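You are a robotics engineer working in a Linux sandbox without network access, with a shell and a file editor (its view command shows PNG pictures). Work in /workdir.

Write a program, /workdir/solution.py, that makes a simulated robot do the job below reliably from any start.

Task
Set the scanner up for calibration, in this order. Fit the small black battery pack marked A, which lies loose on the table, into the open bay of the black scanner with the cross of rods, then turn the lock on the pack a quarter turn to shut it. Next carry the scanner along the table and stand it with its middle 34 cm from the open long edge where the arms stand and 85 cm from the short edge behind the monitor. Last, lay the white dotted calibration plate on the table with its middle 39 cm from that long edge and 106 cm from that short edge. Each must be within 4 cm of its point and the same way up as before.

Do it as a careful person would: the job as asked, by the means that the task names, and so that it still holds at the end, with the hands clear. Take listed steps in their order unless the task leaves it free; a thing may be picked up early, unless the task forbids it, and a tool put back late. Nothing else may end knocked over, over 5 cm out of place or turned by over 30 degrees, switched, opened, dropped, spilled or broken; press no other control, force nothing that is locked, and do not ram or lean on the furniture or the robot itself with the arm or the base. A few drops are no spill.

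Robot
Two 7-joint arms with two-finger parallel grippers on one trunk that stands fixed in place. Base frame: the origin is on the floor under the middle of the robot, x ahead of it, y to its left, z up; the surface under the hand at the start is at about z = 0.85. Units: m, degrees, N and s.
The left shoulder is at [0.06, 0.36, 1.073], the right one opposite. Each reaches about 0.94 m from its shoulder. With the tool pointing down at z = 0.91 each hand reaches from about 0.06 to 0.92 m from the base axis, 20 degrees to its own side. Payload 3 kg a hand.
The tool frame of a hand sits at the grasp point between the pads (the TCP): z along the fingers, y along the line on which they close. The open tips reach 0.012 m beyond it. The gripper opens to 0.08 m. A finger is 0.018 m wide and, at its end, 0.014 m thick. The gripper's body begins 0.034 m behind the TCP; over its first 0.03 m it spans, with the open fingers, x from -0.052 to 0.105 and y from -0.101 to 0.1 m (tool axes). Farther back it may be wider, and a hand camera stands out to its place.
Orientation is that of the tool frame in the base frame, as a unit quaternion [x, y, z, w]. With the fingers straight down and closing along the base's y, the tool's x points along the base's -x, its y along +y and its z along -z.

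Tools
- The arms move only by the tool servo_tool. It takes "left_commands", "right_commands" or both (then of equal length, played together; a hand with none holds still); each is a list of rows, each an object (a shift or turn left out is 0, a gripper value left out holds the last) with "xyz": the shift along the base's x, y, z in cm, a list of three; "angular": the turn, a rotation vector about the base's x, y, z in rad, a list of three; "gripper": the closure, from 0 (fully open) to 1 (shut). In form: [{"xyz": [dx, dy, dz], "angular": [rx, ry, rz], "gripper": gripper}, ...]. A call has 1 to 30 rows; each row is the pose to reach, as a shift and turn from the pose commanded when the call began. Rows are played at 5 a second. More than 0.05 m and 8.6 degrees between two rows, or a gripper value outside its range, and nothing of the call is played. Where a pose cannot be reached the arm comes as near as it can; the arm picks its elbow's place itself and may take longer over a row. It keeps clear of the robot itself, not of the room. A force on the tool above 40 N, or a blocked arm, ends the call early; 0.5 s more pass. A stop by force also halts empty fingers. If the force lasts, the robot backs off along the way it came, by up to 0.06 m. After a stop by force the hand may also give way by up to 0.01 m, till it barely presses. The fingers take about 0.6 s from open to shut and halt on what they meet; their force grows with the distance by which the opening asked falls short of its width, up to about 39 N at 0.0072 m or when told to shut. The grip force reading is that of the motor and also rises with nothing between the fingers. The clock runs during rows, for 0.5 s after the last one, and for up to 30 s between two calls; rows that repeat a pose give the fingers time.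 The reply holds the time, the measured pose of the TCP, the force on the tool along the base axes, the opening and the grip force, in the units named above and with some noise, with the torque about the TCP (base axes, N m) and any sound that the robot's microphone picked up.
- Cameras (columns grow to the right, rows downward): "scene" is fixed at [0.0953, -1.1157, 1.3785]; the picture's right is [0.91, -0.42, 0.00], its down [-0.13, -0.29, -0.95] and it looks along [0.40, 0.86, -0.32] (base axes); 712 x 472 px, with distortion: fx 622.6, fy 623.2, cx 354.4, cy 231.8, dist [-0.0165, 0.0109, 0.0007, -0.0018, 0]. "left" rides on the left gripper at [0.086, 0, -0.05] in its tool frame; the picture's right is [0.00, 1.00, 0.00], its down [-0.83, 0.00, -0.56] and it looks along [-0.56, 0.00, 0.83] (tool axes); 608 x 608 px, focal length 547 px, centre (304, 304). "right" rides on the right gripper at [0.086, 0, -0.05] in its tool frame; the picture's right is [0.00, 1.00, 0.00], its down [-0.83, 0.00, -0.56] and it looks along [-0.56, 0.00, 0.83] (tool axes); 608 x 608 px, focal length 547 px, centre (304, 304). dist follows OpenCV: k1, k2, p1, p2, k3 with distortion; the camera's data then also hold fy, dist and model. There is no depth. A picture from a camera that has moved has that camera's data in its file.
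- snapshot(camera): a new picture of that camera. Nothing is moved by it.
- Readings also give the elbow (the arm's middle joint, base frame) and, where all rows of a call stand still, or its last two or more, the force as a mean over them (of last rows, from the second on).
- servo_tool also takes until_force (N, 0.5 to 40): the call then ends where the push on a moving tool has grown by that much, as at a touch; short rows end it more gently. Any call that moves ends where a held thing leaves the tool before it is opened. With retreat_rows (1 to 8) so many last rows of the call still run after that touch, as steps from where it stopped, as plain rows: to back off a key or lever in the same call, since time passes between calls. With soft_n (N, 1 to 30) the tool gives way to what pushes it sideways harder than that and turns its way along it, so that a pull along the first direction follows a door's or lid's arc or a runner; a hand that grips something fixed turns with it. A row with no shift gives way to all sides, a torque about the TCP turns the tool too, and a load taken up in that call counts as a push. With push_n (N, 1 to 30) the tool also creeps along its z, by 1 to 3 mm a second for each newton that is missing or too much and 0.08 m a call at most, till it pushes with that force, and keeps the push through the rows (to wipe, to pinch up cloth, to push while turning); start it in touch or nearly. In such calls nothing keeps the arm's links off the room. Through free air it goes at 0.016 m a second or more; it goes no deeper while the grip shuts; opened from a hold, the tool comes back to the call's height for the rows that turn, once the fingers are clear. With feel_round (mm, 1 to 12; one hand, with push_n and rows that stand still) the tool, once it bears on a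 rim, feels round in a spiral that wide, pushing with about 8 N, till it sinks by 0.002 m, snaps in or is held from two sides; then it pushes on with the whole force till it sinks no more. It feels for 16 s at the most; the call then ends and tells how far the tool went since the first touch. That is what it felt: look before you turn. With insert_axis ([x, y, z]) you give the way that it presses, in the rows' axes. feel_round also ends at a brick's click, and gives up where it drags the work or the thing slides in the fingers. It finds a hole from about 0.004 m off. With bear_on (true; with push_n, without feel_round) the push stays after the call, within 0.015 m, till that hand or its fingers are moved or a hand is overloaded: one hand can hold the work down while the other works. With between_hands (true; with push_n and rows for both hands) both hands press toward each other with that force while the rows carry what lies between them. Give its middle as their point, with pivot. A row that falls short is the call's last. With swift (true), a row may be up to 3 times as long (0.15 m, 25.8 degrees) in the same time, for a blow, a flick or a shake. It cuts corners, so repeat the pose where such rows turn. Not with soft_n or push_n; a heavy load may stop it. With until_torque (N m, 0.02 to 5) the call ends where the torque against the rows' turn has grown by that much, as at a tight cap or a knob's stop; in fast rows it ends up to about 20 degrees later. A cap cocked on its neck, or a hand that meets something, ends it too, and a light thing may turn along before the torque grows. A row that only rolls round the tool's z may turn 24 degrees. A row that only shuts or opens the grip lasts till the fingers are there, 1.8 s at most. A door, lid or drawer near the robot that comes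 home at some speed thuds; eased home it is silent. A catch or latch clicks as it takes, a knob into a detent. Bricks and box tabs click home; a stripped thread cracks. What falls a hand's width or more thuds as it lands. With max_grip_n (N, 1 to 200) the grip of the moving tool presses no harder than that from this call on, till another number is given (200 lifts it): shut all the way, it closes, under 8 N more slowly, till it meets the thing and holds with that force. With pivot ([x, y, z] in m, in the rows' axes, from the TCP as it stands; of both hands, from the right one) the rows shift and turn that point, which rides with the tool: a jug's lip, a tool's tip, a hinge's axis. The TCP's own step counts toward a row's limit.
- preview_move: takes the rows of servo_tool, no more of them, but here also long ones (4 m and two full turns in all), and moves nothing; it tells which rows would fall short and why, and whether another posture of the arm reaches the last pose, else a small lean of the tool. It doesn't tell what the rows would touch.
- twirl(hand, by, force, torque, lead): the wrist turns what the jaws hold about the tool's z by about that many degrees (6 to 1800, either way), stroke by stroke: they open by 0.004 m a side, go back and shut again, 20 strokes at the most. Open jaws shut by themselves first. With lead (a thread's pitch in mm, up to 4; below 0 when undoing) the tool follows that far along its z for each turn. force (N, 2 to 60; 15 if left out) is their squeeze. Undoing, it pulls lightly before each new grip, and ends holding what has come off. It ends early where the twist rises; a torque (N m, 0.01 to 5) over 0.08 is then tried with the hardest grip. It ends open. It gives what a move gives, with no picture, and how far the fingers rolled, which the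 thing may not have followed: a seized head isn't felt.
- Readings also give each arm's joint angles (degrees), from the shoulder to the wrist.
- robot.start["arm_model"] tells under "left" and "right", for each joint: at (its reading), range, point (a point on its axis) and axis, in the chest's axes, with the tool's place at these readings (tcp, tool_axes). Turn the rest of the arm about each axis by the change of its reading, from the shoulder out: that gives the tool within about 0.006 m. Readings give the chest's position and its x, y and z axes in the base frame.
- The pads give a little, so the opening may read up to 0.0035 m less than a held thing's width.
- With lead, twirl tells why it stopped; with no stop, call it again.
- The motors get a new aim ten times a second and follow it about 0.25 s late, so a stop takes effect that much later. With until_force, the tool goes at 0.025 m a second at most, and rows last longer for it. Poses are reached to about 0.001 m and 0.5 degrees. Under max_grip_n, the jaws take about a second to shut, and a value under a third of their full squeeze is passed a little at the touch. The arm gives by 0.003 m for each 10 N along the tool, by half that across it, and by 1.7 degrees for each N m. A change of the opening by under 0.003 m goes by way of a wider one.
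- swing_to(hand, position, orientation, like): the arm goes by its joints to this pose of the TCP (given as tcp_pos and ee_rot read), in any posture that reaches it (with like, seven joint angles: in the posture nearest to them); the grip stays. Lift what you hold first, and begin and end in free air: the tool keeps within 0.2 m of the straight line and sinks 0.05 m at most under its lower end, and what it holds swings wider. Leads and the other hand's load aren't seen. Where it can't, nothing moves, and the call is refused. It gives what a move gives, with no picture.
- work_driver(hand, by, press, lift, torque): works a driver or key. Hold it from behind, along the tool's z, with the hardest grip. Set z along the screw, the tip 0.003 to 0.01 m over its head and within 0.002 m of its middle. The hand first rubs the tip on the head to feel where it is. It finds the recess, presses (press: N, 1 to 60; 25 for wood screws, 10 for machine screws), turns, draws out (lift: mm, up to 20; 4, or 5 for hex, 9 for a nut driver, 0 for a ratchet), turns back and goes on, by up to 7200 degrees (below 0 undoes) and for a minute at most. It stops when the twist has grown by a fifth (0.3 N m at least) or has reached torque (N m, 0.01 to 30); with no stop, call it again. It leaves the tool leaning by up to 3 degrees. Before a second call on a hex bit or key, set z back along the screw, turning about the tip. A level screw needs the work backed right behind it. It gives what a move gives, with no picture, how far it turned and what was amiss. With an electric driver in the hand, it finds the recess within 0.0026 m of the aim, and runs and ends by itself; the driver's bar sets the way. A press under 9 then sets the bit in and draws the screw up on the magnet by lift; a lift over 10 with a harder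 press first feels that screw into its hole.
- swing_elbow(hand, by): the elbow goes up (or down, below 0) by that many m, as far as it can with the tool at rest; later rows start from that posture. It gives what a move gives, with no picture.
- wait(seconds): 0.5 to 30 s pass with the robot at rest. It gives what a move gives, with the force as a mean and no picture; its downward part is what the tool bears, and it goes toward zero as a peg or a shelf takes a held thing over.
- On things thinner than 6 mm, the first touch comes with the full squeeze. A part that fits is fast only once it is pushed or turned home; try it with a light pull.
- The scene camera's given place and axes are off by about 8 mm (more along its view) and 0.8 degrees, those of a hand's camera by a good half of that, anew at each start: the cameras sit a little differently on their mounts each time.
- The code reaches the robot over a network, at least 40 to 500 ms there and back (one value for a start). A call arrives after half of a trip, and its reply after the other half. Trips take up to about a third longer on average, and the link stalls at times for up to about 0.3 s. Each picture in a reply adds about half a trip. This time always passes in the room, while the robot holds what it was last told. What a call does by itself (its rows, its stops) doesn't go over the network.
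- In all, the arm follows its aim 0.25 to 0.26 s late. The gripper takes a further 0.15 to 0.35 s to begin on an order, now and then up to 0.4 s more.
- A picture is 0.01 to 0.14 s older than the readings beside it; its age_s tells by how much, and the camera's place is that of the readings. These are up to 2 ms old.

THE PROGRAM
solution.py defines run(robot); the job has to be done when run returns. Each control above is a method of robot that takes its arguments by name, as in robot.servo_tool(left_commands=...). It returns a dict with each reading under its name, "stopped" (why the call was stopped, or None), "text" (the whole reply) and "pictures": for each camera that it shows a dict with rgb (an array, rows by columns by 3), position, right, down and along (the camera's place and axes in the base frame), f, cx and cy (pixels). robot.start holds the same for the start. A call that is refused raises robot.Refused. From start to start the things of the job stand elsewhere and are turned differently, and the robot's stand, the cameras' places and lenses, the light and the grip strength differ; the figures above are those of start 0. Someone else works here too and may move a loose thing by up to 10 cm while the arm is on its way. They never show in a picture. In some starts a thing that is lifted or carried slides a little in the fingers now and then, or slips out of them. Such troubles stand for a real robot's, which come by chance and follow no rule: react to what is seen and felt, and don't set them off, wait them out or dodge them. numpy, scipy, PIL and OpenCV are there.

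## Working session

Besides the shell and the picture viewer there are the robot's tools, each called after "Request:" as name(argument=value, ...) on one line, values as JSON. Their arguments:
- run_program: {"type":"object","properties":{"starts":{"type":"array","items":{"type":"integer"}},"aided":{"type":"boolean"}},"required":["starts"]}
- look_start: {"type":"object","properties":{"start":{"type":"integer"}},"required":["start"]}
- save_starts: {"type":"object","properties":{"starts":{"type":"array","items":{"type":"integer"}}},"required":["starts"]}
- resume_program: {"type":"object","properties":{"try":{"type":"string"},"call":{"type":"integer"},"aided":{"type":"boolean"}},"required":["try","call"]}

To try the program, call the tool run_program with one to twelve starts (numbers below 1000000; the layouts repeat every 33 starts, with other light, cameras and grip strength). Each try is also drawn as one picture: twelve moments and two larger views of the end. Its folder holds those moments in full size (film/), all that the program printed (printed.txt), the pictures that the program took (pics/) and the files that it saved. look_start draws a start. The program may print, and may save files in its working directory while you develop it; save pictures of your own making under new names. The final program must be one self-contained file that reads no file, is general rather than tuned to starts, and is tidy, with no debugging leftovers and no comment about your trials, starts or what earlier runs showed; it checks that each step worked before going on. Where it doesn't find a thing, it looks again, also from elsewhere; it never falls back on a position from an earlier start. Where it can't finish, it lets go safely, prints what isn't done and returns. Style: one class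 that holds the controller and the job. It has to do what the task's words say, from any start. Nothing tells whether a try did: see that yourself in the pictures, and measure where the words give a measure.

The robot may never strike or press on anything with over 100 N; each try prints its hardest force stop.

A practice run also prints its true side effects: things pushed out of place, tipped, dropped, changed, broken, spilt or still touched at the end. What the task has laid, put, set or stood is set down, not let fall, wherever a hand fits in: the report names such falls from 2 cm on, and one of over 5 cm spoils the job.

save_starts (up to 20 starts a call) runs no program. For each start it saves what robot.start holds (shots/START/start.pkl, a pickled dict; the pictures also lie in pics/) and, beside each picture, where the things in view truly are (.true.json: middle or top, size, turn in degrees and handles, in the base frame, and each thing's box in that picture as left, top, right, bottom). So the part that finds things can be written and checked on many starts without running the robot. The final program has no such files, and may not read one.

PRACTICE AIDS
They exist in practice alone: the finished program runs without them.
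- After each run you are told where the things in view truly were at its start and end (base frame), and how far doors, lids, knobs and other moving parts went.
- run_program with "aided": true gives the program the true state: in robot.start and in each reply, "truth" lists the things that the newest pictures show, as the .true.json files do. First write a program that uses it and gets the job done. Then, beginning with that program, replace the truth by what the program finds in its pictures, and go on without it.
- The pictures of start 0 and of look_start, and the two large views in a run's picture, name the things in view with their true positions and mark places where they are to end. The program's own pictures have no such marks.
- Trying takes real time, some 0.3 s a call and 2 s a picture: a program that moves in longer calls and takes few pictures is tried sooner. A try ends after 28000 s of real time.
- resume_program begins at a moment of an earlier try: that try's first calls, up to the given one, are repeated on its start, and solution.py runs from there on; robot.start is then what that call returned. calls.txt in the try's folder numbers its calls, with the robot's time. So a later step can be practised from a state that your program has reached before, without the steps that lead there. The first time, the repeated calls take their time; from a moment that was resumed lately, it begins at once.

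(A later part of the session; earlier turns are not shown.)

```bash
cd /workdir && wc -l main.py && cat main.py | sed -n 1,480p
```

```text
996 main.py
"""Fit and lock the scanner's battery pack, then bring the scanner and the plate to their points.

Poses are 4 x 4 matrices in the base frame; lengths are in m and angles in degrees.
"""
import itertools
from collections import namedtuple

import cv2
import numpy as np
from scipy.ndimage import uniform_filter1d
from scipy.optimize import least_squares
from scipy.spatial import cKDTree
from scipy.spatial.transform import Rotation


# ---------------------------------------------------------------------------- geometry

def frame(xyz=(0, 0, 0), yaw=0.0, pitch=0.0):
    """The pose at xyz, turned by yaw about z and then by pitch about its own x."""
    pose = np.eye(4)
    pose[:3, :3] = Rotation.from_euler("xz", [pitch, yaw], degrees=True).as_matrix()
    pose[:3, 3] = xyz
    return pose


def twist(six):
    """The pose given by a shift and a rotation vector (rad)."""
    pose = np.eye(4)
    pose[:3, :3] = Rotation.from_rotvec(six[3:]).as_matrix()
    pose[:3, 3] = six[:3]
    return pose


def downward(xyz=(0, 0, 0), yaw=0.0, tip=0.0):
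    """The tool at xyz with its fingers down. At yaw 0 its camera looks toward +x; tip raises the camera."""
    return frame(xyz, yaw) @ twist([0, 0, 0, 0, np.radians(180 + tip), 0])


def raised(pose, height):
    return frame((0, 0, height)) @ pose


def at_height(pose, z):
    return raised(pose, z - pose[2, 3])


def apply(pose, points):
    return np.asarray(points, float) @ pose[:3, :3].T + pose[:3, 3]


def heading(vector):
    return np.degrees(np.arctan2(vector[1], vector[0]))


def wrapped(angle, around=0.0):
    return (angle - around + 180) % 360 - 180 + around


def gap(a, b):
    """The distance and the angle between two poses."""
    turn = Rotation.from_matrix(a[:3, :3].T @ b[:3, :3]).magnitude()
    return np.linalg.norm(a[:3, 3] - b[:3, 3]), np.degrees(turn)


def near(a, b, distance, angle):
    apart, turned = gap(a, b)
    return apart < distance and turned < angle


def between(a, b, part):
    step = inverse(a) @ b
    return a @ twist(part * np.append(step[:3, 3], Rotation.from_matrix(step[:3, :3]).as_rotvec()))


def yaw_of(tool):
    """The yaw that a tool has once its lean from the vertical is taken out."""
    return heading((tool[1, 1] - tool[0, 0], -tool[1, 0] - tool[0, 1]))


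def leaned(tool, lean):
    """The tool turned about its own point by a rotation vector in the base axes."""
    pose = tool.copy()
    pose[:3, :3] = Rotation.from_rotvec(lean, degrees=True).as_matrix() @ tool[:3, :3]
    return pose


def clearance(points, blocks):
    """The least distance from the points to blocks that stand on the table; below 0 inside one."""
    beyond = np.vstack([np.abs(apply(inverse(pose), points)) - (width / 2, length / 2, height)
                        for pose, (width, length, height) in blocks])
    return np.min(np.linalg.norm(np.maximum(beyond, 0), axis=1) + np.minimum(beyond.max(axis=1), 0))


def placed(blocks, origin):
    return [(origin @ pose, size) for pose, size in blocks]


inverse = np.linalg.inv

# ---------------------------------------------------------------------------- the robot

LEFT, RIGHT = "left", "right"
SHOULDER = {LEFT: np.array([0.06, 0.36, 1.073]), RIGHT: np.array([0.06, -0.36, 1.073])}
WRIST_SENSE = {LEFT: 1, RIGHT: -1}      # the tool's yaw for each degree of the last joint
WRIST_MIDDLE, WRIST_PLAY = -45.0, 155.0  # that joint's range: its middle, and how far it goes either way
WRIST_REACH = 0.705                     # from shoulder to wrist, short of a stretched arm
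HAND_LENGTH, WRIST_OFFSET = 0.207, 0.088
OPENING, FINGERTIP = 0.08, 0.012
SQUEEZE = 0.008                         # closing so far past a thing's width gives the full grip
TOUCH_SPEED = 0.025
HAND_CAMERA = np.array([[0, -0.8271, -0.5621, 0.086], [1, 0, 0, 0],
                        [0, -0.5621, 0.8271, -0.05], [0, 0, 0, 1]])
HAND_OUTLINE = np.array([*itertools.product((-0.023, 0.023), np.linspace(-0.101, 0.101, 9), (-0.034, -0.09)),
                         *itertools.product((-0.052, 0.076, 0.112), (-0.018, 0.018), (-0.045, -0.085)),
                         *itertools.product((-0.04, 0, 0.04), (-0.04, 0, 0.04), (-0.1, -0.14, -0.2))])

# ---------------------------------------------------------------------------- the things

# Table frame: its origin is on the table top, where the two edges of the task meet;
# x runs in from the long edge and -y runs in from the short edge.
TABLE_Z = 0.85
SCANNER_POINT, PLATE_POINT = (0.34, -0.85, 0), (0.39, -1.06, 0)
FREE_SPOT = (0.2, -0.8, 0)                      # where there is room to take the pack anew
BANNER_FAR_SIDE, BANNER_END = 0.295, -0.327     # the white banner printed on the table top
TRAVEL_Z = TABLE_Z + 0.225                      # a hand with the pack passes over everything
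FIXTURES = [(frame((0.58, -0.805, 0), -2), (0.132, 0.704, 0.045)),      # the rail's flanges
            (frame((0.58, -0.805, 0), -2), (0.09, 0.704, 0.137)),       # the rail
            (frame((0.42, -1.5, 0)), (0.26, 0.3, 0.07)),                # the console
            (frame((0.62, -1.34, 0)), (0.14, 0.12, 0.25)),              # the height gauge
            (frame((0.25, -0.09, 0)), (0.37, 0.11, 0.67)),              # the monitor
            (frame((0.5, -0.9, -0.05)), (1.0, 1.8, 0.05))]              # the table top

# Pack frame: its origin is the middle of the underside, +y is the end with the contacts.
PACK_WIDTH, PACK_HEIGHT = 0.036, 0.03
PACK_MIDDLE = frame((0, 0, 0.015))
PACK_RESTS = [pose @ inverse(PACK_MIDDLE) for pose in (     # upright, on a side, on an end, on its wing
    PACK_MIDDLE, frame((0, 0, 0.018), 0, 90) @ frame(yaw=90), frame((0, 0, 0.018), 0, 90) @ frame(yaw=-90),
    frame((0, 0, 0.025), 0, 90), frame((0, 0, 0.025), 0, -90),
    frame((0, 0, 0.024), 0, -152), frame((0, 0, 0.026), 0, 128))]
PACK_GRIP = downward((0, 0, 0.024), -90)
LOCK_PIVOT = (0, -0.011, 0.03)
LOCK_SHUT = -90.0                               # the wing's turn from its open position
WING_GRIP = downward((0, 0, 0.018), -90)

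# Scanner frame: its origin is on the table under its middle, +y runs from the rods to the bay.
SEAT = frame((0, 0.0508, 0.106))                # the pack's pose when it is home
HANDLE_GRIP = frame((0, -0.0075, 0.097), pitch=-11) @ downward(yaw=-90)
HANDLE_WIDTH, HANDLE_OPENING = 0.035, 0.058
CARRY_HEIGHT = 0.025
SCANNER_BULK = [(frame((0, 0.018, 0)), (0.08, 0.128, 0.15)), (frame((0, -0.063, 0)), (0.176, 0.02, 0.102)),
                (frame((0, -0.063, 0)), (0.02, 0.02, 0.18))]

# Plate frame: its origin is the middle of the dotted face.
PLATE_Z = TABLE_Z + 0.016
PLATE_DOTS = np.array([[(0.0131 * column, 0.0135 * row - 0.027, 0) for column in range(-4, 5)] for row in range(6)])
PLATE_TITLE = frame((0, -0.043, 0))

# For each thing, the height of its marks and the spots of the table at which to look for it.
PACK, SCANNER, PLATE = "pack", "scanner", "plate"
SEARCH = {PACK: (0.03, [(0.24, -0.7), (0.24, -0.45), (0.42, -0.7), (0.42, -0.4), (0.3, -0.95)]),
          SCANNER: (0.1, [(0.36, -0.43), (0.25, -0.4), (0.36, -0.62), (0.34, -0.82)]),
          PLATE: (0.016, [(0.32, -1.17), (0.2, -1.2), (0.43, -1.17), (0.25, -1.0), (0.25, -1.35)])}

# ---------------------------------------------------------------------------- vision

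View = namedtuple("View", "layers pose matrix")
Mark = namedtuple("Mark", "pose layer image scale")


def box(x, y, width, height):
    return [(x + a * width / 2, y + b * height / 2) for a, b in ((-1, -1), (1, -1), (1, 1), (-1, 1))]


def disc(x, y, radius):
    return [(x + radius * np.cos(a), y + radius * np.sin(a)) for a in np.linspace(0, 2 * np.pi, 32)]


def draw_mark(pose, layer, size, light, dark=(), scale=0.25):
    """A flat pattern on a thing, drawn from polygons. Size, polygons and scale are in mm."""
    fine = 8
    pixels = np.round(np.array(size) / scale).astype(int)
    image = np.zeros(pixels[::-1] * fine, np.float32)
    for value, polygons in ((1, light), (0, dark)):
        for polygon in polygons:
            corners = (np.array(polygon) / scale + pixels / 2) * fine - 0.5
            cv2.fillPoly(image, [np.round(corners).astype(np.int32)], value)
    return Mark(pose, layer, cv2.resize(image, tuple(pixels), interpolation=cv2.INTER_AREA), scale / 1000)


LETTER = draw_mark(
    frame((0, 0.0075, 0.03)), "grey", (18, 18),
    [[(-5.9, -6), (-1.4, 6), (1.4, 6), (5.9, -6), (3.4, -6), (2.3, -2.9), (-2.3, -2.9), (-3.4, -6)]],
    [[(-1.7, -1), (1.7, -1), (0, 4.1)]])
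NOTCH = draw_mark(frame((0, 0.025, 0.005), 180, 90), "grey", (18, 6), [box(0, 0, 12, 2.2)])
BAND = draw_mark(
    frame((0, 0.025, 0.0214), 180, 90), "grey", (32, 7),
    [[(-16, 0.9), (-14.2, -0.8), (14.2, -0.8), (16, 0.9), (16, 2.5), (14.2, 0.8), (-14.2, 0.8), (-16, 2.5)]])
FACES = [LETTER,
         draw_mark(frame((0, 0.011, 0), 0, 180), "light", (28, 24), [box(x, -5.5, 4.5, 9.5) for x in (-8, 0, 8)]),
         draw_mark(frame((0, 0.025, 0.013), 180, 90), "grey", (27, 23), [box(0, 8.4, 28, 1.8), box(0, -8, 12, 2.2)]),
         draw_mark(frame((0, -0.025, 0.013), 0, 90), "grey", (27, 23),
                   [box(0, 8.4, 28, 1.8), box(0, -8, 12, 2.2), box(0, 4, 12, 4), box(0, -1.7, 15, 4)]),
         *(draw_mark(frame((0.018 * side, 0, 0.013), 90 * side, 90), "grey", (38, 23),
                     [box(0, 8.4, 40, 1.8)] + [box(x, 0, 2, 12) for x in range(-10, 11, 5)]) for side in (1, -1))]
WING = draw_mark(frame((0, 0, 0.012)), "grey", (8, 24), [box(0, 0, 3.6, 20)])
CONTACTS = draw_mark(frame((0, 0.0672, 0.1055)), "light", (28, 12), [box(x, 0, 3, 7) for x in (-8, 0, 8)])
SHADED_CONTACTS = CONTACTS._replace(layer="gold")
ROD_DOTS = [draw_mark(frame((x, -0.0632, 0.1005)), "grey", (14, 8), [disc(0, 0, 4.7)])
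            for x in (-0.079, 0.079)]
PLATE_DOT = draw_mark(frame(), "grey", (13.6, 13.6), [box(0, 0, 14, 14)], [disc(0, 0, 2.6)], scale=0.8)


def make_view(picture, mount):
    """A picture's layers (grey, and how golden) with the pose of the camera that took it."""
    red, green, blue = np.moveaxis(picture["rgb"].astype(np.float32), 2, 0)
    pose = np.eye(4)
    pose[:3] = np.column_stack([picture[key] for key in ("right", "down", "along", "position")])
    matrix = np.array([[picture["f"], 0, picture["cx"] - 0.5], [0, picture["f"], picture["cy"] - 0.5], [0, 0, 1]])
    grey = (green + blue) / 2
    layers = {"grey": grey, "light": np.maximum(red, grey), "gold": np.maximum(np.minimum(red, green) - blue, 0)}
    return View(layers, pose @ mount, matrix)


def project(view, points):
    pixels = apply(inverse(view.pose), points) @ view.matrix.T
    return pixels[..., :2] / np.maximum(pixels[..., 2:], 1e-6)


def on_level(view, pixels, z):
    """Where the rays through these pixels meet the level z."""
    pixels = np.atleast_2d(pixels)
    rays = np.column_stack([pixels, np.ones(len(pixels))]) @ inverse(view.matrix).T @ view.pose[:3, :3].T
    return view.pose[:3, 3] + rays * (z - view.pose[2, 3]) / np.minimum(rays[:, 2:], -1e-3)


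def plane_map(plane, size, scale):
    """The 4 x 3 matrix from a pixel of a flattened picture to its point in the base frame."""
    return plane @ np.array([[scale, 0, -scale * (size[0] - 1) / 2], [0, scale, -scale * (size[1] - 1) / 2],
                             [0, 0, 0], [0, 0, 1]])


def flatten(view, layer, plane, size, scale, border=cv2.BORDER_REPLICATE):
    """The picture as it lies on the xy plane of a pose, centred on its origin."""
    warp = view.matrix @ (inverse(view.pose) @ plane_map(plane, size, scale))[:3]
    return cv2.warpPerspective(view.layers[layer], warp, (int(size[0]), int(size[1])),
                               flags=cv2.INTER_LINEAR | cv2.WARP_INVERSE_MAP, borderMode=border,
                               borderValue=np.nan)


def blurred(image, sigma):
    return cv2.GaussianBlur(image, (0, 0), sigma)


def normalised(image, noise=0.0):
    image = image - image.mean()
    return image / np.sqrt(np.sum(image ** 2) + image.size * noise ** 2 + 1e-9)


def correlate(image, pattern, noise=2.0):
    """The normalised correlation of a pattern with an image, for each place of the pattern."""
    ones = np.ones_like(pattern)
    total = cv2.matchTemplate(image, ones, cv2.TM_CCORR)
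    spread = cv2.matchTemplate(image * image, ones, cv2.TM_CCORR) - total ** 2 / ones.size
    products = cv2.matchTemplate(image, normalised(pattern), cv2.TM_CCORR)
    return products / np.sqrt(np.maximum(spread, 0) + ones.size * noise ** 2)


def search(view, mark, guess, radius, turns=(0,)):
    """Shift and turn a thing in the plane of its mark till the mark fits: (score, pose)."""
    scale = 2 * mark.scale
    pattern = blurred(cv2.resize(mark.image, None, fx=0.5, fy=0.5, interpolation=cv2.INTER_AREA), 0.9)
    size = np.array(pattern.shape[::-1]) + 2 * int(radius / scale)
    found = []
    for turn in turns:
        plane = guess @ mark.pose @ frame(yaw=turn)
        scores = correlate(blurred(flatten(view, mark.layer, plane, size, scale), 0.7), pattern)
        _, score, _, corner = cv2.minMaxLoc(scores)
        shift = corner - (np.array(scores.shape[::-1]) - 1) / 2
        found.append((score, plane @ frame((*shift * scale, 0)) @ inverse(mark.pose)))
    return max(found, key=lambda item: item[0])


def search_level(view, mark, turns=range(0, 360, 10)):
    """Search a whole picture for a level mark on a thing that stands on the table: (score, pose)."""
    level = TABLE_Z + mark.pose[2, 3]
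    middle = on_level(view, view.matrix[:2, 2], level)[0]
    radius = min(0.3, 0.9 * (view.pose[2, 3] - level))
    return search(view, mark, frame((*(middle - mark.pose[:3, 3])[:2], TABLE_Z)), radius, turns)


def misfit(view, mark, pose, sigma=1.6):
    """The difference between a mark and what the picture shows where it should be."""
    seen = flatten(view, mark.layer, pose @ mark.pose, mark.image.shape[::-1], mark.scale)
    return (normalised(blurred(seen, sigma)) - normalised(blurred(mark.image, sigma))).ravel()


def likeness(view, mark, pose):
    return 1 - np.sum(misfit(view, mark, pose) ** 2) / 2


def refine(view, marks, pose, free=(0, 1, 5)):
    """Fit a thing's pose to its marks; free names the shifts (0 to 2) and turns (3 to 5) to fit."""
    centre = frame(marks[0].pose[:3, 3])
    units = np.array([1e-3] * 3 + [1e-2] * 3)

    def moved(values):
        six = np.zeros(6)
        six[list(free)] = values
        return pose @ centre @ twist(six * units) @ inverse(centre)

    def residual(values, sigma):
        return np.concatenate([misfit(view, mark, moved(values), sigma) for mark in marks])

    def slopes(values, sigma):
        return np.column_stack([(residual(values + step, sigma) - residual(values - step, sigma)) / 0.3
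                                for step in 0.15 * np.eye(len(free))])

    values = np.zeros(len(free))
    for sigma in (4.0, 1.6):
        values = least_squares(residual, values, slopes, args=(sigma,), max_nfev=15, ftol=1e-4).x
    return moved(values)


def fit_rods(view, anchor, scanner):
    """Turn the scanner about a mark already found till the dots on its rods fit too, or None."""
    turned = [scanner @ anchor.pose @ frame(yaw=turn) @ inverse(anchor.pose) for turn in np.arange(-9, 9.1, 0.75)]
    scanner = max(turned, key=lambda pose: sum(search(view, dot, pose, 0.0015)[0] for dot in ROD_DOTS))
    dots = [dot for dot in ROD_DOTS if search(view, dot, scanner, 0.003)[0] > 0.7]
    return (len(dots), refine(view, [anchor] + dots, scanner)) if dots else (0, None)


def see_empty_scanner(view):
    score, scanner = search_level(view, CONTACTS, range(0, 180, 6))
    if score < 0.8:
        return None
    scanner = refine(view, [CONTACTS], scanner)
    reverse = scanner @ CONTACTS.pose @ frame(yaw=180) @ inverse(CONTACTS.pose)
    return max((fit_rods(view, CONTACTS, pose) for pose in (scanner, reverse)), key=lambda item: item[0])[1]


def see_loaded_scanner(view):
    letter = LETTER._replace(pose=SEAT @ LETTER.pose)
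    score, scanner = search_level(view, letter)
    if score < 0.7:
        return None
    scanner = refine(view, [letter], scanner)
    return fit_rods(view, letter, scanner)[1] if likeness(view, letter, scanner) > 0.8 else None


def see_scanner(view):
    scanner = see_empty_scanner(view)
    return see_loaded_scanner(view) if scanner is None else scanner


def facing(view, marks, pose):
    """The marks that face the camera."""
    cameras = [apply(inverse(pose @ mark.pose), view.pose[:3, 3]) for mark in marks]
    return [mark for mark, camera in zip(marks, cameras) if camera[2] > 0.4 * np.linalg.norm(camera)]


def fit_resting_pack(view, rest):
    """The pack, if it rests on the table in this way, by all its faces in view: (evidence, pose or None)."""
    top, *sides = sorted((face._replace(pose=rest @ face.pose) for face in FACES), key=lambda face: -face.pose[2, 2])
    spot = frame(top.pose[:3, 3])

    def scores(pose):
        return np.array([search(view, face, pose, 0.0025)[0] for face in [top] + facing(view, sides, pose)])

    _, place = search_level(view, top._replace(pose=spot))
    place = max((place @ spot @ frame(yaw=turn) @ inverse(spot) for turn in range(0, 360, 6)),
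                key=lambda pose: np.sum(scores(pose) - 0.5))
    place = refine(view, [top], place)
    found = scores(place)
    return (np.sum(found - 0.5), place @ rest) if found[0] > 0.78 and found.mean() > 0.68 else (0, None)


def see_upright_pack(view):
    return fit_resting_pack(view, PACK_RESTS[0])[1]


def see_loose_pack(view):
    pack = see_upright_pack(view)
    if pack is None:
        _, pack = max((fit_resting_pack(view, rest) for rest in PACK_RESTS[1:]), key=lambda item: item[0])
    return pack


def see_held_pack(view, guess):
    """The pack between the fingers, where it may have slid and tipped since the guess."""
    _, pack = search(view, NOTCH, guess, 0.011, (-4, 0, 4))
    pivot = frame(NOTCH.pose[:3, 3])
    ray = (pack @ pivot)[:3, 3] - view.pose[:3, 3]
    poses = [frame(ray * farther) @ pack @ pivot @ frame(pitch=pitch) @ inverse(pivot)
             for farther in np.linspace(-0.1, 0.14, 13) for pitch in range(-24, 25, 2)]
    pack = max(poses, key=lambda pose: likeness(view, NOTCH, pose) + likeness(view, BAND, pose))
    pack = refine(view, [NOTCH, BAND], pack, free=(0, 1, 2, 3))
    return pack if min(likeness(view, mark, pack) for mark in (NOTCH, BAND)) > 0.7 else None


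def see_wing(view, pack):
    """The turn of the lock's wing from its open position, or None."""
    score, lock = search(view, WING, pack @ frame(LOCK_PIVOT), 0.0015, range(-110, 21, 5))
    return heading((inverse(pack) @ refine(view, [WING], lock))[:3, 0]) if score > 0.55 else None


def see_plate(view):
    """The plate, from the lattice of its dots, of which every row and column has to show; or None."""
    size, scale = 900, PLATE_DOT.scale
    plane = frame(on_level(view, view.matrix[:2, 2], PLATE_Z)[0])
    scores = correlate(blurred(flatten(view, "grey", plane, (size, size), scale), 0.7), blurred(PLATE_DOT.image, 0.9))
    rows, columns = np.nonzero((scores > 0.75) & (scores == cv2.dilate(scores, np.ones((9, 9), np.uint8))))
    dots = np.column_stack([columns, rows, np.ones(len(rows))]) @ plane_map(plane, scores.shape, scale)[:3].T
    if len(dots) < 30:
        return None
    tree, found = cKDTree(dots), []
    for yaw in range(180):
        lattice = apply(frame(yaw=yaw), PLATE_DOTS)
        middles = dots - lattice[2, 4]
        apart = tree.query(middles[:, None, None] + lattice)[0]
        fits = np.exp(-(apart / 0.004) ** 2).sum(axis=(1, 2))
        found.append((fits.max(), frame(middles[fits.argmax()], yaw), apart[fits.argmax()] < 0.004))
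    _, plate, shown = max(found, key=lambda item: item[0])
    if shown.sum() < 30 or not (shown.any(axis=0).all() and shown.any(axis=1).all()):
        return None
    reverse = plate @ frame(2 * PLATE_DOTS.mean(axis=(0, 1)), 180)
    titles = [flatten(view, "grey", pose @ PLATE_TITLE, (90, 5), scale) for pose in (plate, reverse)]
    strokes = [np.median(np.abs(np.diff(title))) for title in titles]
    return plate if strokes[0] > strokes[1] else reverse


def see_table(view):
    """The table's frame, from the far side and the end of its white banner, or None."""
    size, scale = 400, 0.002
    middle = on_level(view, view.matrix[:2, 2], TABLE_Z)[0]
    level = np.percentile(view.layers["grey"], 92)

    def border(white, dark):
        """The length and the column of the longest border with broad white before it and dark after."""
        before = uniform_filter1d(white * 1.0, 75, origin=37, mode="constant")
        lengths = ((before > 0.5) & np.roll(white, 1, 1) & np.roll(white, 8, 1)
                   & np.roll(dark, -1, 1) & np.roll(dark, -12, 1)).sum(axis=0) * scale
        lengths = np.convolve(lengths, [0.25, 0.5, 0.25], "same")
        return lengths.max(), lengths.argmax()

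    found = []
    for yaw in np.arange(-20, 20.1, 0.25):
        image = flatten(view, "light", frame(middle, yaw), (size, size), scale, cv2.BORDER_CONSTANT)
        white, dark = image > 0.65 * level, image < 0.55 * level
        length, column = border(white, dark)
        band = slice(max(column - 100, 0), column + 1)
        breadth, row = border(white[:, band].T, dark[:, band].T)
        found.append((length + breadth, breadth, yaw, column, row))
    total, breadth, yaw, *corner = max(found)
    if total < 0.18 or breadth < 0.04:
        return None
    offset = (np.array(corner) - (size - 1) / 2) * scale - (BANNER_FAR_SIDE, BANNER_END)
    return frame(middle, yaw) @ frame((*offset, 0))


def match_print(first, second, plane, radius):
    """Pixels of two views that show the same corners of the print on the table."""
    size, scale, half = (700, 900), 0.0005, 20
    images = [flatten(view, "grey", plane, size, scale, cv2.BORDER_CONSTANT) for view in (first, second)]
    shared = np.isfinite(images[0] + images[1]).astype(np.uint8)
    shared = cv2.erode(shared, np.ones((2 * (half + radius) + 3,) * 2, np.uint8), borderValue=0)
    one, two = (blurred(np.nan_to_num(image), 1.5) for image in images)
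    corners = cv2.goodFeaturesToTrack(one, 80, 0.04, 15, mask=shared, blockSize=9)
    pairs = []
    for x, y in [] if corners is None else corners[:, 0].astype(int):
        patch = one[y - half:y + half + 1, x - half:x + half + 1]
        reach = half + radius
        scores = cv2.matchTemplate(two[y - reach:y + reach + 1, x - reach:x + reach + 1], patch, cv2.TM_CCOEFF_NORMED)
        _, score, _, (column, row) = cv2.minMaxLoc(scores)
        if patch.std() < 15 or score < 0.95 or not 0 < min(row, column) <= max(row, column) < 2 * radius:
            continue
        peak = scores[row - 1:row + 2, column - 1:column + 2]
        slope = np.array([peak[1, 2] - peak[1, 0], peak[2, 1] - peak[0, 1]]) / 2
        mixed = (peak[0, 2] + peak[2, 0] - peak[0, 0] - peak[2, 2]) / 4
        curve = np.array([[3 * score - peak[1].sum(), mixed], [mixed, 3 * score - peak[:, 1].sum()]])
        blunt, sharp = np.linalg.eigvalsh(curve)
```

```bash
cd /workdir && sed -n 480,1000p main.py
```

```text
        blunt, sharp = np.linalg.eigvalsh(curve)
        if blunt > 0.15 * sharp > 0:
            shift = np.array([column, row]) - radius + np.linalg.solve(curve, slope)
            pairs.append([(x, y, 1), (x + shift[0], y + shift[1], 1)])
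    points = (np.reshape(pairs, (-1, 2, 3)) @ plane_map(plane, size, scale).T)[..., :3]
    return project(first, points[:, 0]), project(second, points[:, 1])


def fit_mount(views, plane):
    """How the hand's camera sits on its mount, so that its views of the table agree; or None."""
    def mounted(six):
        return [view._replace(pose=view.pose @ twist(six)) for view in views]

    def residual(six, matches):
        moved = mounted(six)
        apart = [(on_level(moved[i], one, TABLE_Z) - on_level(moved[j], two, TABLE_Z))[:, :2].ravel() / 2e-4
                 for (i, j), (one, two) in matches.items()]
        return np.concatenate(apart + [six[:3] / 0.005, six[3:] / 0.01])

    six = np.zeros(6)
    for radius in (44, 10, 3):
        moved = mounted(six)
        matches = {(i, j): match_print(moved[i], moved[j], plane, radius)
                   for i, j in itertools.combinations(range(len(views)), 2)}
        for loss in ("soft_l1", "cauchy"):
            six = least_squares(residual, six, loss=loss, x_scale=1e-3, args=(matches,)).x
    return twist(six) if np.sum(np.abs(residual(six, matches)) < 3) > 100 else None


# ---------------------------------------------------------------------------- the job

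class ScannerSetup:
    """The controller and the job. A step that meets a setback raises RuntimeError and is tried anew."""

    def __init__(self, robot):
        self.robot = robot
        self.readings = robot.start
        self.aim = {hand: self.tool(hand) for hand in (LEFT, RIGHT)}
        self.mount = {LEFT: np.eye(4), RIGHT: np.eye(4)}
        self.table = None
        self.seen = {}
        self.held, self.held_width = None, 0.0

    # ------------------------------------------------------------------------ moving

    def tool(self, hand):
        pose = frame(self.readings[f"{hand}_tcp_pos"])
        pose[:3, :3] = Rotation.from_quat(self.readings[f"{hand}_ee_rot"]).as_matrix()
        return pose

    def width(self, hand):
        return self.readings[f"{hand}_width"]

    def play(self, hand, rows, **options):
        """Play rows on one hand and keep track of its commanded pose; returns why it stopped, or None."""
        self.readings = self.robot.servo_tool(**{f"{hand}_commands": rows}, **options)
        tool = self.tool(hand)
        if self.readings["stopped"] or "push_n" in options or not near(tool, self.aim[hand], 0.004, 2):
            self.aim[hand] = tool
        self.aim[hand] = between(self.aim[hand], tool, 0.2)
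        return self.readings["stopped"]

    def grip(self, hand, opening, force=200):
        closure = float(np.clip(1 - opening / OPENING, 0, 1))
        self.play(hand, [{"gripper": closure}] * 3, max_grip_n=force)
        return self.width(hand)

    def weight(self, hand):
        self.readings = self.robot.wait(seconds=1.0)
        return -self.readings[f"{hand}_mean force"][2]

    @staticmethod
    def bearing(hand, pose):
        return heading(pose[:3, 3] - SHOULDER[hand])

    @staticmethod
    def stretch(hand, tool):
        """The distance from the shoulder to the wrist that this pose of the tool needs."""
        behind = tool[:3, 3] - HAND_LENGTH * tool[:3, 2] - SHOULDER[hand]
        along = behind @ tool[:3, 2]
        return np.hypot(along, np.sqrt(behind @ behind - along ** 2) - WRIST_OFFSET)

    def within_reach(self, hand, tool, least=0):
        """The pose with the fingers pointing outward by the least angle, or as far as the arm's length demands."""
        axis = -frame(yaw=self.bearing(hand, tool))[:3, 1]
        for angle in range(least, 41):
            pose = leaned(tool, axis * angle)
            if self.stretch(hand, pose) <= WRIST_REACH:
                break
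        return pose

    def path(self, hand, target, speed, turn_speed):
        """Poses along a straight, eased way to the target, turning the way that the wrist can go."""
        start = self.tool(hand)
        wrist = self.readings[f"{hand}_joint angles"][6]
        yaw = wrapped(yaw_of(start), self.bearing(hand, start) + WRIST_SENSE[hand] * wrist)
        middle = self.bearing(hand, target) + WRIST_SENSE[hand] * WRIST_MIDDLE
        turn = wrapped(yaw_of(target), middle + np.clip(yaw - middle, -6, 6)) - yaw
        unturned = leaned(target, (0, 0, -turn))
        distance, lean = gap(start, unturned)
        count = int(np.ceil(5 * max(distance / speed, np.hypot(turn, lean) / turn_speed))) + 2
        steps = np.minimum(np.minimum(np.arange(count) + 1, count - np.arange(count)), 3)
        poses = [leaned(between(start, unturned, part), (0, 0, part * turn)) for part in np.cumsum(steps) / steps.sum()]
        return [self.within_reach(hand, pose) if pose[2, 3] > TRAVEL_Z - 0.01 else pose for pose in poses]

    def glide(self, hand, target, speed=0.18, turn_speed=38.0, **options):
        """Go straight toward a pose; returns why the move was stopped, or None."""
        if "until_force" in options:
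            speed = min(speed, TOUCH_SPEED)
        poses = self.path(hand, target, speed, turn_speed)
        poses.append(poses[-1])
        for part in np.array_split(poses, -(-len(poses) // 30)):
            start = self.aim[hand]
            rows = [{"xyz": (100 * (pose[:3, 3] - start[:3, 3])).tolist(),
                     "angular": Rotation.from_matrix(pose[:3, :3] @ start[:3, :3].T).as_rotvec().tolist()}
                    for pose in part]
            self.aim[hand] = part[-1]
            stopped = self.play(hand, rows, **options)
            if self.slipped():
                return f"the {self.held} slipped out of the fingers"
            if stopped:
                return stopped
        return None

    def move(self, hand, target, tolerance=0.01, **options):
        """Go to a pose through free air, and check that the tool is there."""
        for _ in range(3):
            stopped = self.glide(hand, target, **options)
            if stopped:
                raise RuntimeError(stopped)
            if near(self.tool(hand), target, tolerance, 600 * tolerance):
                return
        raise RuntimeError(f"the {hand} hand does not reach its pose")

    def rise(self, hand, z=TRAVEL_Z):
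        if self.tool(hand)[2, 3] < z - 0.01:
            self.move(hand, self.within_reach(hand, at_height(self.tool(hand), z)), speed=0.12)

    def room(self, poses):
        """How far the hand stays from the scanner and the fixtures in these poses."""
        blocks = placed(FIXTURES, self.table) + placed(SCANNER_BULK, self.seen[SCANNER])
        return clearance(np.vstack([apply(pose, HAND_OUTLINE) for pose in poses]), blocks)

    def travel(self, hand, target, tolerance=0.01):
        """Go to a pose in the air by way of a height that clears the things; feel the way into a tight place."""
        low = target[2, 3] < TRAVEL_Z - 0.01
        if not near(at_height(self.tool(hand), 0), at_height(target, 0), 0.015, 20):
            self.rise(hand)
            if low:
                self.move(hand, self.within_reach(hand, at_height(target, TRAVEL_Z)), 0.03)
        target = self.within_reach(hand, target)
        guard = {"until_force": 6} if low and self.room([target]) < 0.03 else {}
        self.move(hand, target, tolerance, **guard)

    def park(self, hand):
        self.travel(hand, downward((0.45, SHOULDER[hand][1], TRAVEL_Z + 0.1)))

    # ------------------------------------------------------------------------ holding

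    def open_to(self, opening):
        if self.width(LEFT) < opening - 0.003:
            self.grip(LEFT, opening)

    def take(self, name, width, slack=0.003):
        self.held_width = self.grip(LEFT, width - SQUEEZE)
        if not width - 0.003 < self.held_width < width + slack:
            raise RuntimeError(f"the fingers missed the {name}")
        self.held = name

    def slipped(self):
        return self.held is not None and self.width(LEFT) < min(self.held_width - SQUEEZE / 2, 0.032)

    def let_go(self, opening=HANDLE_OPENING):
        """Open the left hand, note where what it held is left, and draw back."""
        if self.held is not None:
            self.seen[self.held] = self.tool(LEFT) @ inverse(HANDLE_GRIP if self.held == SCANNER else PACK_GRIP)
        self.held = None
        self.open_to(opening)
        if self.tool(LEFT)[2, 3] < TRAVEL_Z - 0.065:
            self.move(LEFT, raised(self.tool(LEFT), 0.05), until_force=12)

    def set_down(self, lowest, opening=HANDLE_OPENING):
        """Lower what the left hand holds till the table bears it, and let go."""
        self.glide(LEFT, at_height(self.tool(LEFT), TABLE_Z + lowest), speed=0.015, until_force=8)
        self.let_go(opening)

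    # ------------------------------------------------------------------------ looking

    def look(self, hand):
        return make_view(self.robot.snapshot(camera=hand)["pictures"][hand], self.mount[hand])

    @staticmethod
    def viewpoint(point, yaw, height=0.33, tip=0.0):
        """The tool's pose that has the point in the middle of a picture from so high over the table."""
        tool = downward(yaw=yaw, tip=tip)
        camera = tool @ HAND_CAMERA
        distance = (point[2] - TABLE_Z - height - camera[2, 3]) / camera[2, 2]
        return frame(point - camera[:3, 3] - distance * camera[:3, 2]) @ tool

    def look_at(self, hand, point, *angles):
        self.travel(hand, self.viewpoint(np.asarray(point), *angles), 0.03)
        self.play(hand, [{}] * 2)
        return self.look(hand)

    def find(self, hand, name, see):
        """Look where the thing last was, then at other spots and from other sides, till it is seen."""
        height, spots = SEARCH[name]
        points = [self.seen[name][:3, 3]] if name in self.seen else []
        points += [apply(self.table, (*spot, 0)) for spot in spots]
        for yaw, point in itertools.product((0, -60, 50), points):
            behind = apply(frame((*point[:2], TABLE_Z + height), yaw), (0.04, 0, 0))
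            pose = see(self.look_at(hand, behind, yaw))
            if pose is not None:
                self.seen[name] = pose
                return pose
        raise RuntimeError(f"the {name} is not to be seen")

    def hover(self, hand, name, see, above):
        """Bring the hand over a thing and follow it till it is seen to stay put: (pose, view)."""
        pose = self.seen.get(name)
        for _ in range(5):
            before = self.find(hand, name, see) if pose is None else pose
            self.travel(hand, above(before))
            view = self.look(hand)
            pose = see(view)
            if pose is not None:
                self.seen[name] = pose
                if near(before, pose, 0.012, 8):
                    return pose, view
        raise RuntimeError(f"the {name} is not seen from close by")

    def off_point(self, pose, point):
        return np.linalg.norm((pose[:3, 3] - apply(self.table, point))[:2])

    def find_banner(self):
        """A view that shows the banner's corner, with the table's frame as it appears there."""
        for x, y in ((0.64, 0.33), (0.56, 0.4), (0.72, 0.4), (0.72, 0.22), (0.56, 0.22)):
            view = self.look_at(LEFT, (x, y, TABLE_Z), 0, 0.38, 10)
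            table = see_table(view)
            if table is not None:
                return view, table
        raise RuntimeError("the table's banner is not to be seen")

    def survey(self):
        """Find the table's edges and calibrate the left camera on the print of the table top."""
        self.park(RIGHT)
        corner, table = self.find_banner()
        for along in (-0.68, -0.8):
            middle = apply(table, (0.21, along, 0))
            views = [self.look_at(LEFT, middle, *angles) for angles in (
                (0, 0.225, 30), (65, 0.225, 10), (0, 0.225, -5), (-75, 0.225, 0), (-150, 0.225, 15))]
            mount = fit_mount(views + [corner], frame(middle))
            if mount is not None:
                finer = see_table(corner._replace(pose=corner.pose @ mount))
                self.mount[LEFT], self.table = mount, table if finer is None else finer
                return
        raise RuntimeError("the camera's views of the table do not agree")

    # ------------------------------------------------------------------------ the pack

    @staticmethod
    def over_bay(scanner):
        return at_height(scanner @ SEAT @ PACK_GRIP, TRAVEL_Z)

    def can_take(self, grasp):
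        wrist = wrapped(yaw_of(grasp) - self.bearing(LEFT, grasp) - WRIST_MIDDLE)
        return abs(wrist) < WRIST_PLAY and self.stretch(LEFT, grasp) < WRIST_REACH and self.room([grasp]) > 0.006

    def ready(self, pack):
        """Whether the pack lies so that it can be taken the way the bay needs it."""
        return pack[2, 2] > 0.9 and self.can_take(pack @ PACK_GRIP)

    def over_pack(self, pack):
        if not self.ready(pack):
            raise RuntimeError("the pack has come to lie awkwardly")
        return raised(pack @ PACK_GRIP, 0.05)

    def lay_pack_aside(self, wrist, tip):
        spot = frame(apply(self.table, FREE_SPOT))
        self.travel(LEFT, downward(spot[:3, 3] + (0, 0, 0.055), self.bearing(LEFT, spot) + wrist, tip))
        self.set_down(0.016, OPENING)

    def rearrange_pack(self, pack):
        """Roll a fallen pack toward upright; first bring one that is hemmed in to where there is room."""
        middle = (pack @ PACK_MIDDLE)[:3, 3]
        middle[2] = max(middle[2] + 0.003, TABLE_Z + 0.022)
        upright = pack[2, 2] > 0.9
        wanted = yaw_of(pack @ PACK_GRIP) if upright else heading(-pack[:3, 2])
        plans = [] if upright else [(downward(middle, wanted, -22), -90, 54)]
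        plans += [(downward(middle, wanted + turn + skew, tip), WRIST_MIDDLE + turn / 2, tip)
                  for skew, tip, turn in itertools.product((0, 20, -20), (0, -22, 35), (0, 180, 90, -90))]
        plan = next((plan for plan in plans if self.can_take(plan[0])), None)
        if plan is None:
            return self.make_way(pack)
        grasp, *release = plan
        self.grip(LEFT, OPENING)
        self.travel(LEFT, raised(grasp, 0.05))
        self.move(LEFT, grasp, 0.003, until_force=6)
        self.take(PACK, PACK_HEIGHT, 0.04)
        self.move(LEFT, raised(grasp, 0.04), until_force=10)
        self.lay_pack_aside(*release)

    def pick_pack(self):
        for _ in range(6):
            pack = self.find(LEFT, PACK, see_loose_pack)
            if self.ready(pack):
                break
            self.rearrange_pack(pack)
        self.grip(LEFT, 0.07)
        pack, _ = self.hover(LEFT, PACK, see_upright_pack, self.over_pack)
        self.move(LEFT, raised(pack @ PACK_GRIP, 0.035), 0.003)
        self.move(LEFT, pack @ PACK_GRIP, 0.003, until_force=6)
        self.take(PACK, PACK_WIDTH)

    def insert_pack(self):
        """Line the pack up with the bay's contacts by sight, then push it home by feel."""
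        scanner, view = self.hover(LEFT, SCANNER, see_empty_scanner, self.over_bay)
        for height in (0.03, 0.016):
            pack = see_held_pack(view, self.tool(LEFT) @ inverse(PACK_GRIP))
            if pack is None:
                self.lay_pack_aside(WRIST_MIDDLE, 0)
                raise RuntimeError("the pack sat askew in the fingers")
            hold = inverse(pack) @ self.tool(LEFT)
            self.move(LEFT, raised(scanner @ SEAT @ hold, height), 0.003, until_force=5)
            view = self.look(LEFT)
            score, found = search(view, SHADED_CONTACTS, scanner, 0.005)
            if score < 0.7:
                raise RuntimeError("the bay is no longer under the pack")
            scanner = refine(view, [SHADED_CONTACTS], found, free=(0, 1))
        home = scanner @ SEAT @ hold
        if not self.glide(LEFT, raised(home, -0.006), speed=0.008, until_force=5) or self.slipped():
            raise RuntimeError("the pack was not felt to meet the bay")
        self.play(LEFT, [{}] * 8, push_n=8)
        if not near(self.tool(LEFT), home, 0.006, 5):
            self.play(LEFT, [{}] * 10, push_n=10, feel_round=3)
        seated = near(self.tool(LEFT), home, 0.005, 5)
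        self.let_go()
        if not seated:
            raise RuntimeError("the pack was not felt to go home")

    def press_pack(self, scanner):
        """Press a pack that lies in the bay with the fingertips, and feel that it is home."""
        touch = scanner @ SEAT @ LETTER.pose @ downward((0, 0, FINGERTIP), -90)
        self.grip(LEFT, 0)
        if not self.glide(LEFT, raised(touch, -0.006), until_force=5):
            raise RuntimeError("the fingers found no pack in the bay")
        self.play(LEFT, [{}] * 8, push_n=10)
        seated = near(self.tool(LEFT), touch, 0.004, 5)
        self.rise(LEFT)
        if not seated:
            self.grip(LEFT, HANDLE_OPENING)
            self.move(LEFT, raised(scanner @ SEAT @ PACK_GRIP, 0.006), until_force=6)
            self.take(PACK, PACK_WIDTH)
            raise RuntimeError("the pack lay on the bay's rim")

    def fit_pack(self):
        """Leaves the pack home in the bay, as both felt and seen."""
        if self.held is None:
            scanner, view = self.hover(LEFT, SCANNER, see_scanner, self.over_bay)
            if see_loaded_scanner(view) is not None:
                return self.press_pack(scanner)
            self.pick_pack()
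        self.insert_pack()
        _, view = self.hover(LEFT, SCANNER, see_scanner, self.over_bay)
        if see_loaded_scanner(view) is None:
            raise RuntimeError("the pack did not stay in the bay")

    def shut_lock(self, tolerance=4):
        """Look at the lock and turn it, till it is seen to be shut; returns the scanner's pose."""
        for _ in range(3):
            self.open_to(HANDLE_OPENING)
            scanner, view = self.hover(LEFT, SCANNER, see_loaded_scanner, self.over_bay)
            turn = see_wing(view, scanner @ SEAT)
            if turn is None:
                raise RuntimeError("the lock's wing is not to be seen")
            if turn < LOCK_SHUT + tolerance:
                return scanner
            grasp = scanner @ SEAT @ frame(LOCK_PIVOT, turn) @ WING_GRIP
            if wrapped(yaw_of(grasp) - self.bearing(LEFT, grasp), 90) > 90:
                grasp = grasp @ frame(yaw=180)
            self.grip(LEFT, 0.025)
            self.travel(LEFT, raised(grasp, 0.05))
            self.move(LEFT, grasp, 0.003, until_force=5)
            if not 0.002 < self.grip(LEFT, 0, 20) < 0.008:
                raise RuntimeError("the fingers missed the lock")
            self.glide(LEFT, grasp @ frame(yaw=turn - LOCK_SHUT + 3), turn_speed=20, until_torque=0.3)
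            self.grip(LEFT, 0.025)
            self.move(LEFT, raised(self.tool(LEFT), 0.03), speed=0.05)
        raise RuntimeError("the lock does not shut")

    # ------------------------------------------------------------------------ the scanner

    def carry(self, scanner, stops):
        """Lift the scanner by its handle, take it low and slowly through these poses, and stand it down."""
        grasp = scanner @ HANDLE_GRIP
        self.grip(LEFT, HANDLE_OPENING)
        self.move(LEFT, self.within_reach(LEFT, raised(grasp, 0.11)))
        self.move(LEFT, raised(grasp, 0.06), 0.003, until_force=5)
        self.move(LEFT, grasp, 0.003, until_force=5)
        self.take(SCANNER, HANDLE_WIDTH)
        self.move(LEFT, raised(grasp, CARRY_HEIGHT), speed=0.04)
        for pose in stops:
            if self.weight(LEFT) < 6:
                raise RuntimeError("the scanner does not hang free")
            self.move(LEFT, raised(pose @ HANDLE_GRIP, CARRY_HEIGHT), turn_speed=14, until_force=6)
        self.set_down(HANDLE_GRIP[2, 3] - 0.006)

    def make_way(self, pack):
        """Stand the scanner a little farther from a pack that lies too close to it for the hand."""
        scanner, _ = self.hover(LEFT, SCANNER, see_empty_scanner, self.over_bay)
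        corners = [(x, y, 0.05) for x in (-0.1, 0, 0.1) for y in (-0.08, 0, 0.12)]
        places = [frame(0.09 * frame(yaw=yaw)[:3, 0]) @ scanner for yaw in range(0, 360, 15)]
        places = [place for place in places if self.stretch(LEFT, place @ HANDLE_GRIP) < WRIST_REACH
                  and clearance(apply(place, corners), placed(FIXTURES, self.table)) > 0.01]
        if not places or not near(scanner, pack, 0.2, 360):
            raise RuntimeError("the hand has no room to take the pack")
        middle = (pack @ PACK_MIDDLE)[:3, 3]
        self.carry(scanner, [max(places, key=lambda place: clearance([middle], placed(SCANNER_BULK, place)))])

    def place_scanner(self, tolerance=0.025):
        """Bring the scanner to its point clear of the rail, with its bay to the shoulder to gain reach."""
        goal = frame(apply(self.table, SCANNER_POINT))
        goal = goal @ frame(yaw=self.bearing(LEFT, goal) + 90)
        while self.stretch(LEFT, raised(goal @ HANDLE_GRIP, 0.05)) > WRIST_REACH + 0.005:
            goal = goal @ frame((0, 0.001, 0))
        for _ in range(3):
            scanner = self.shut_lock(tolerance=6)
            if self.off_point(scanner, SCANNER_POINT) < tolerance:
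                return self.park(LEFT)
            aside = frame(self.table[:3, 0] * (self.table[:3, 0] @ (goal - scanner)[:3, 3])) @ scanner
            self.carry(scanner, [aside, goal])
        raise RuntimeError("the scanner does not stay at its point")

    # ------------------------------------------------------------------------ the plate

    def plan_slide(self, plate):
        """Where the fingertips press on the plate and where they take it, with room for the hand."""
        middle = plate[:3, 3]
        way = np.append((apply(self.table, PLATE_POINT) - middle)[:2], 0)
        contact = middle + 0.025 * way / np.linalg.norm(way) + (0, 0, FINGERTIP)
        plans = []
        for share, lean, yaw in itertools.product((1, 0.6, 0.3), (0, 20), range(-90, 181, 15)):
            tool = self.within_reach(RIGHT, downward(contact, yaw), lean)
            poses = [frame(way * part) @ tool for part in np.linspace(0, share, 16)]
            tightness = np.hypot(*(max(0.025 - self.room(half), 0) for half in (poses[:8], poses[8:])))
            plans.append((tightness - 0.015 * share + 2e-4 * lean + 1e-5 * abs(yaw), poses[0], poses[-1]))
        return min(plans, key=lambda plan: plan[0])[1:]

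    def over_plate(self, plate):
        return self.viewpoint(plate[:3, 3], yaw_of(self.plan_slide(plate)[0]), 0.26)

    def lay_plate(self):
        """The plate is wider than the fingers open, so they press on its face and slide it."""
        for _ in range(6):
            if self.off_point(self.find(RIGHT, PLATE, see_plate), PLATE_POINT) < 0.018:
                return self.park(RIGHT)
            self.grip(RIGHT, 0)
            plate, _ = self.hover(RIGHT, PLATE, see_plate, self.over_plate)
            begin, end = self.plan_slide(plate)
            self.travel(RIGHT, raised(begin, 0.03))
            if not self.glide(RIGHT, raised(begin, -0.007), speed=0.02, until_force=4):
                raise RuntimeError("the fingers found no plate")
            self.play(RIGHT, [{}] * 5, push_n=12)
            if not near(self.tool(RIGHT), begin, 0.008, 5):
                raise RuntimeError("the hand met something before the plate")
            self.glide(RIGHT, at_height(end, self.tool(RIGHT)[2, 3]), speed=0.04, push_n=12)
            self.seen[PLATE] = frame((self.tool(RIGHT) - begin)[:3, 3]) @ plate
            self.move(RIGHT, raised(self.tool(RIGHT), 0.03), speed=0.05)
        raise RuntimeError("the plate does not come to its point")

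    # ------------------------------------------------------------------------ the whole job

    def inspect(self):
        """See that the lock and the scanner are still as they were left."""
        self.place_scanner(tolerance=0.034)

    def recover(self):
        """After a setback, keep a pack that is still held; otherwise free the hand."""
        self.readings = self.robot.wait(seconds=0.5)
        if self.held is None or self.slipped():
            self.let_go()
        elif self.held == SCANNER:
            self.set_down(HANDLE_GRIP[2, 3] - 0.006)

    def withdraw(self):
        self.recover()
        if self.held == PACK:
            self.lay_pack_aside(WRIST_MIDDLE, 0)
        self.park(LEFT)
        self.park(RIGHT)

    def attempt(self, step):
        for retry in range(8):
            try:
                if retry:
                    self.recover()
                step()
                return True
            except (RuntimeError, self.robot.Refused) as setback:
                print(f"{step.__name__}: {setback}")
        return False

    def run(self):
        steps = [(self.survey, "find the table's edges"), (self.fit_pack, "fit the battery pack"),
                 (self.shut_lock, "shut the lock"), (self.place_scanner, "stand the scanner at its point"),
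                 (self.lay_plate, "lay the plate at its point"), (self.inspect, "check the scanner at the end")]
        while steps and self.attempt(steps[0][0]):
            steps.pop(0)
        if steps:
            self.attempt(self.withdraw)
            print("Not done:", "; ".join(task for _, task in steps))
        else:
            print("Done: the pack is locked in, and the scanner and the plate are at their points.")


def run(robot):
    ScannerSetup(robot).run()
```

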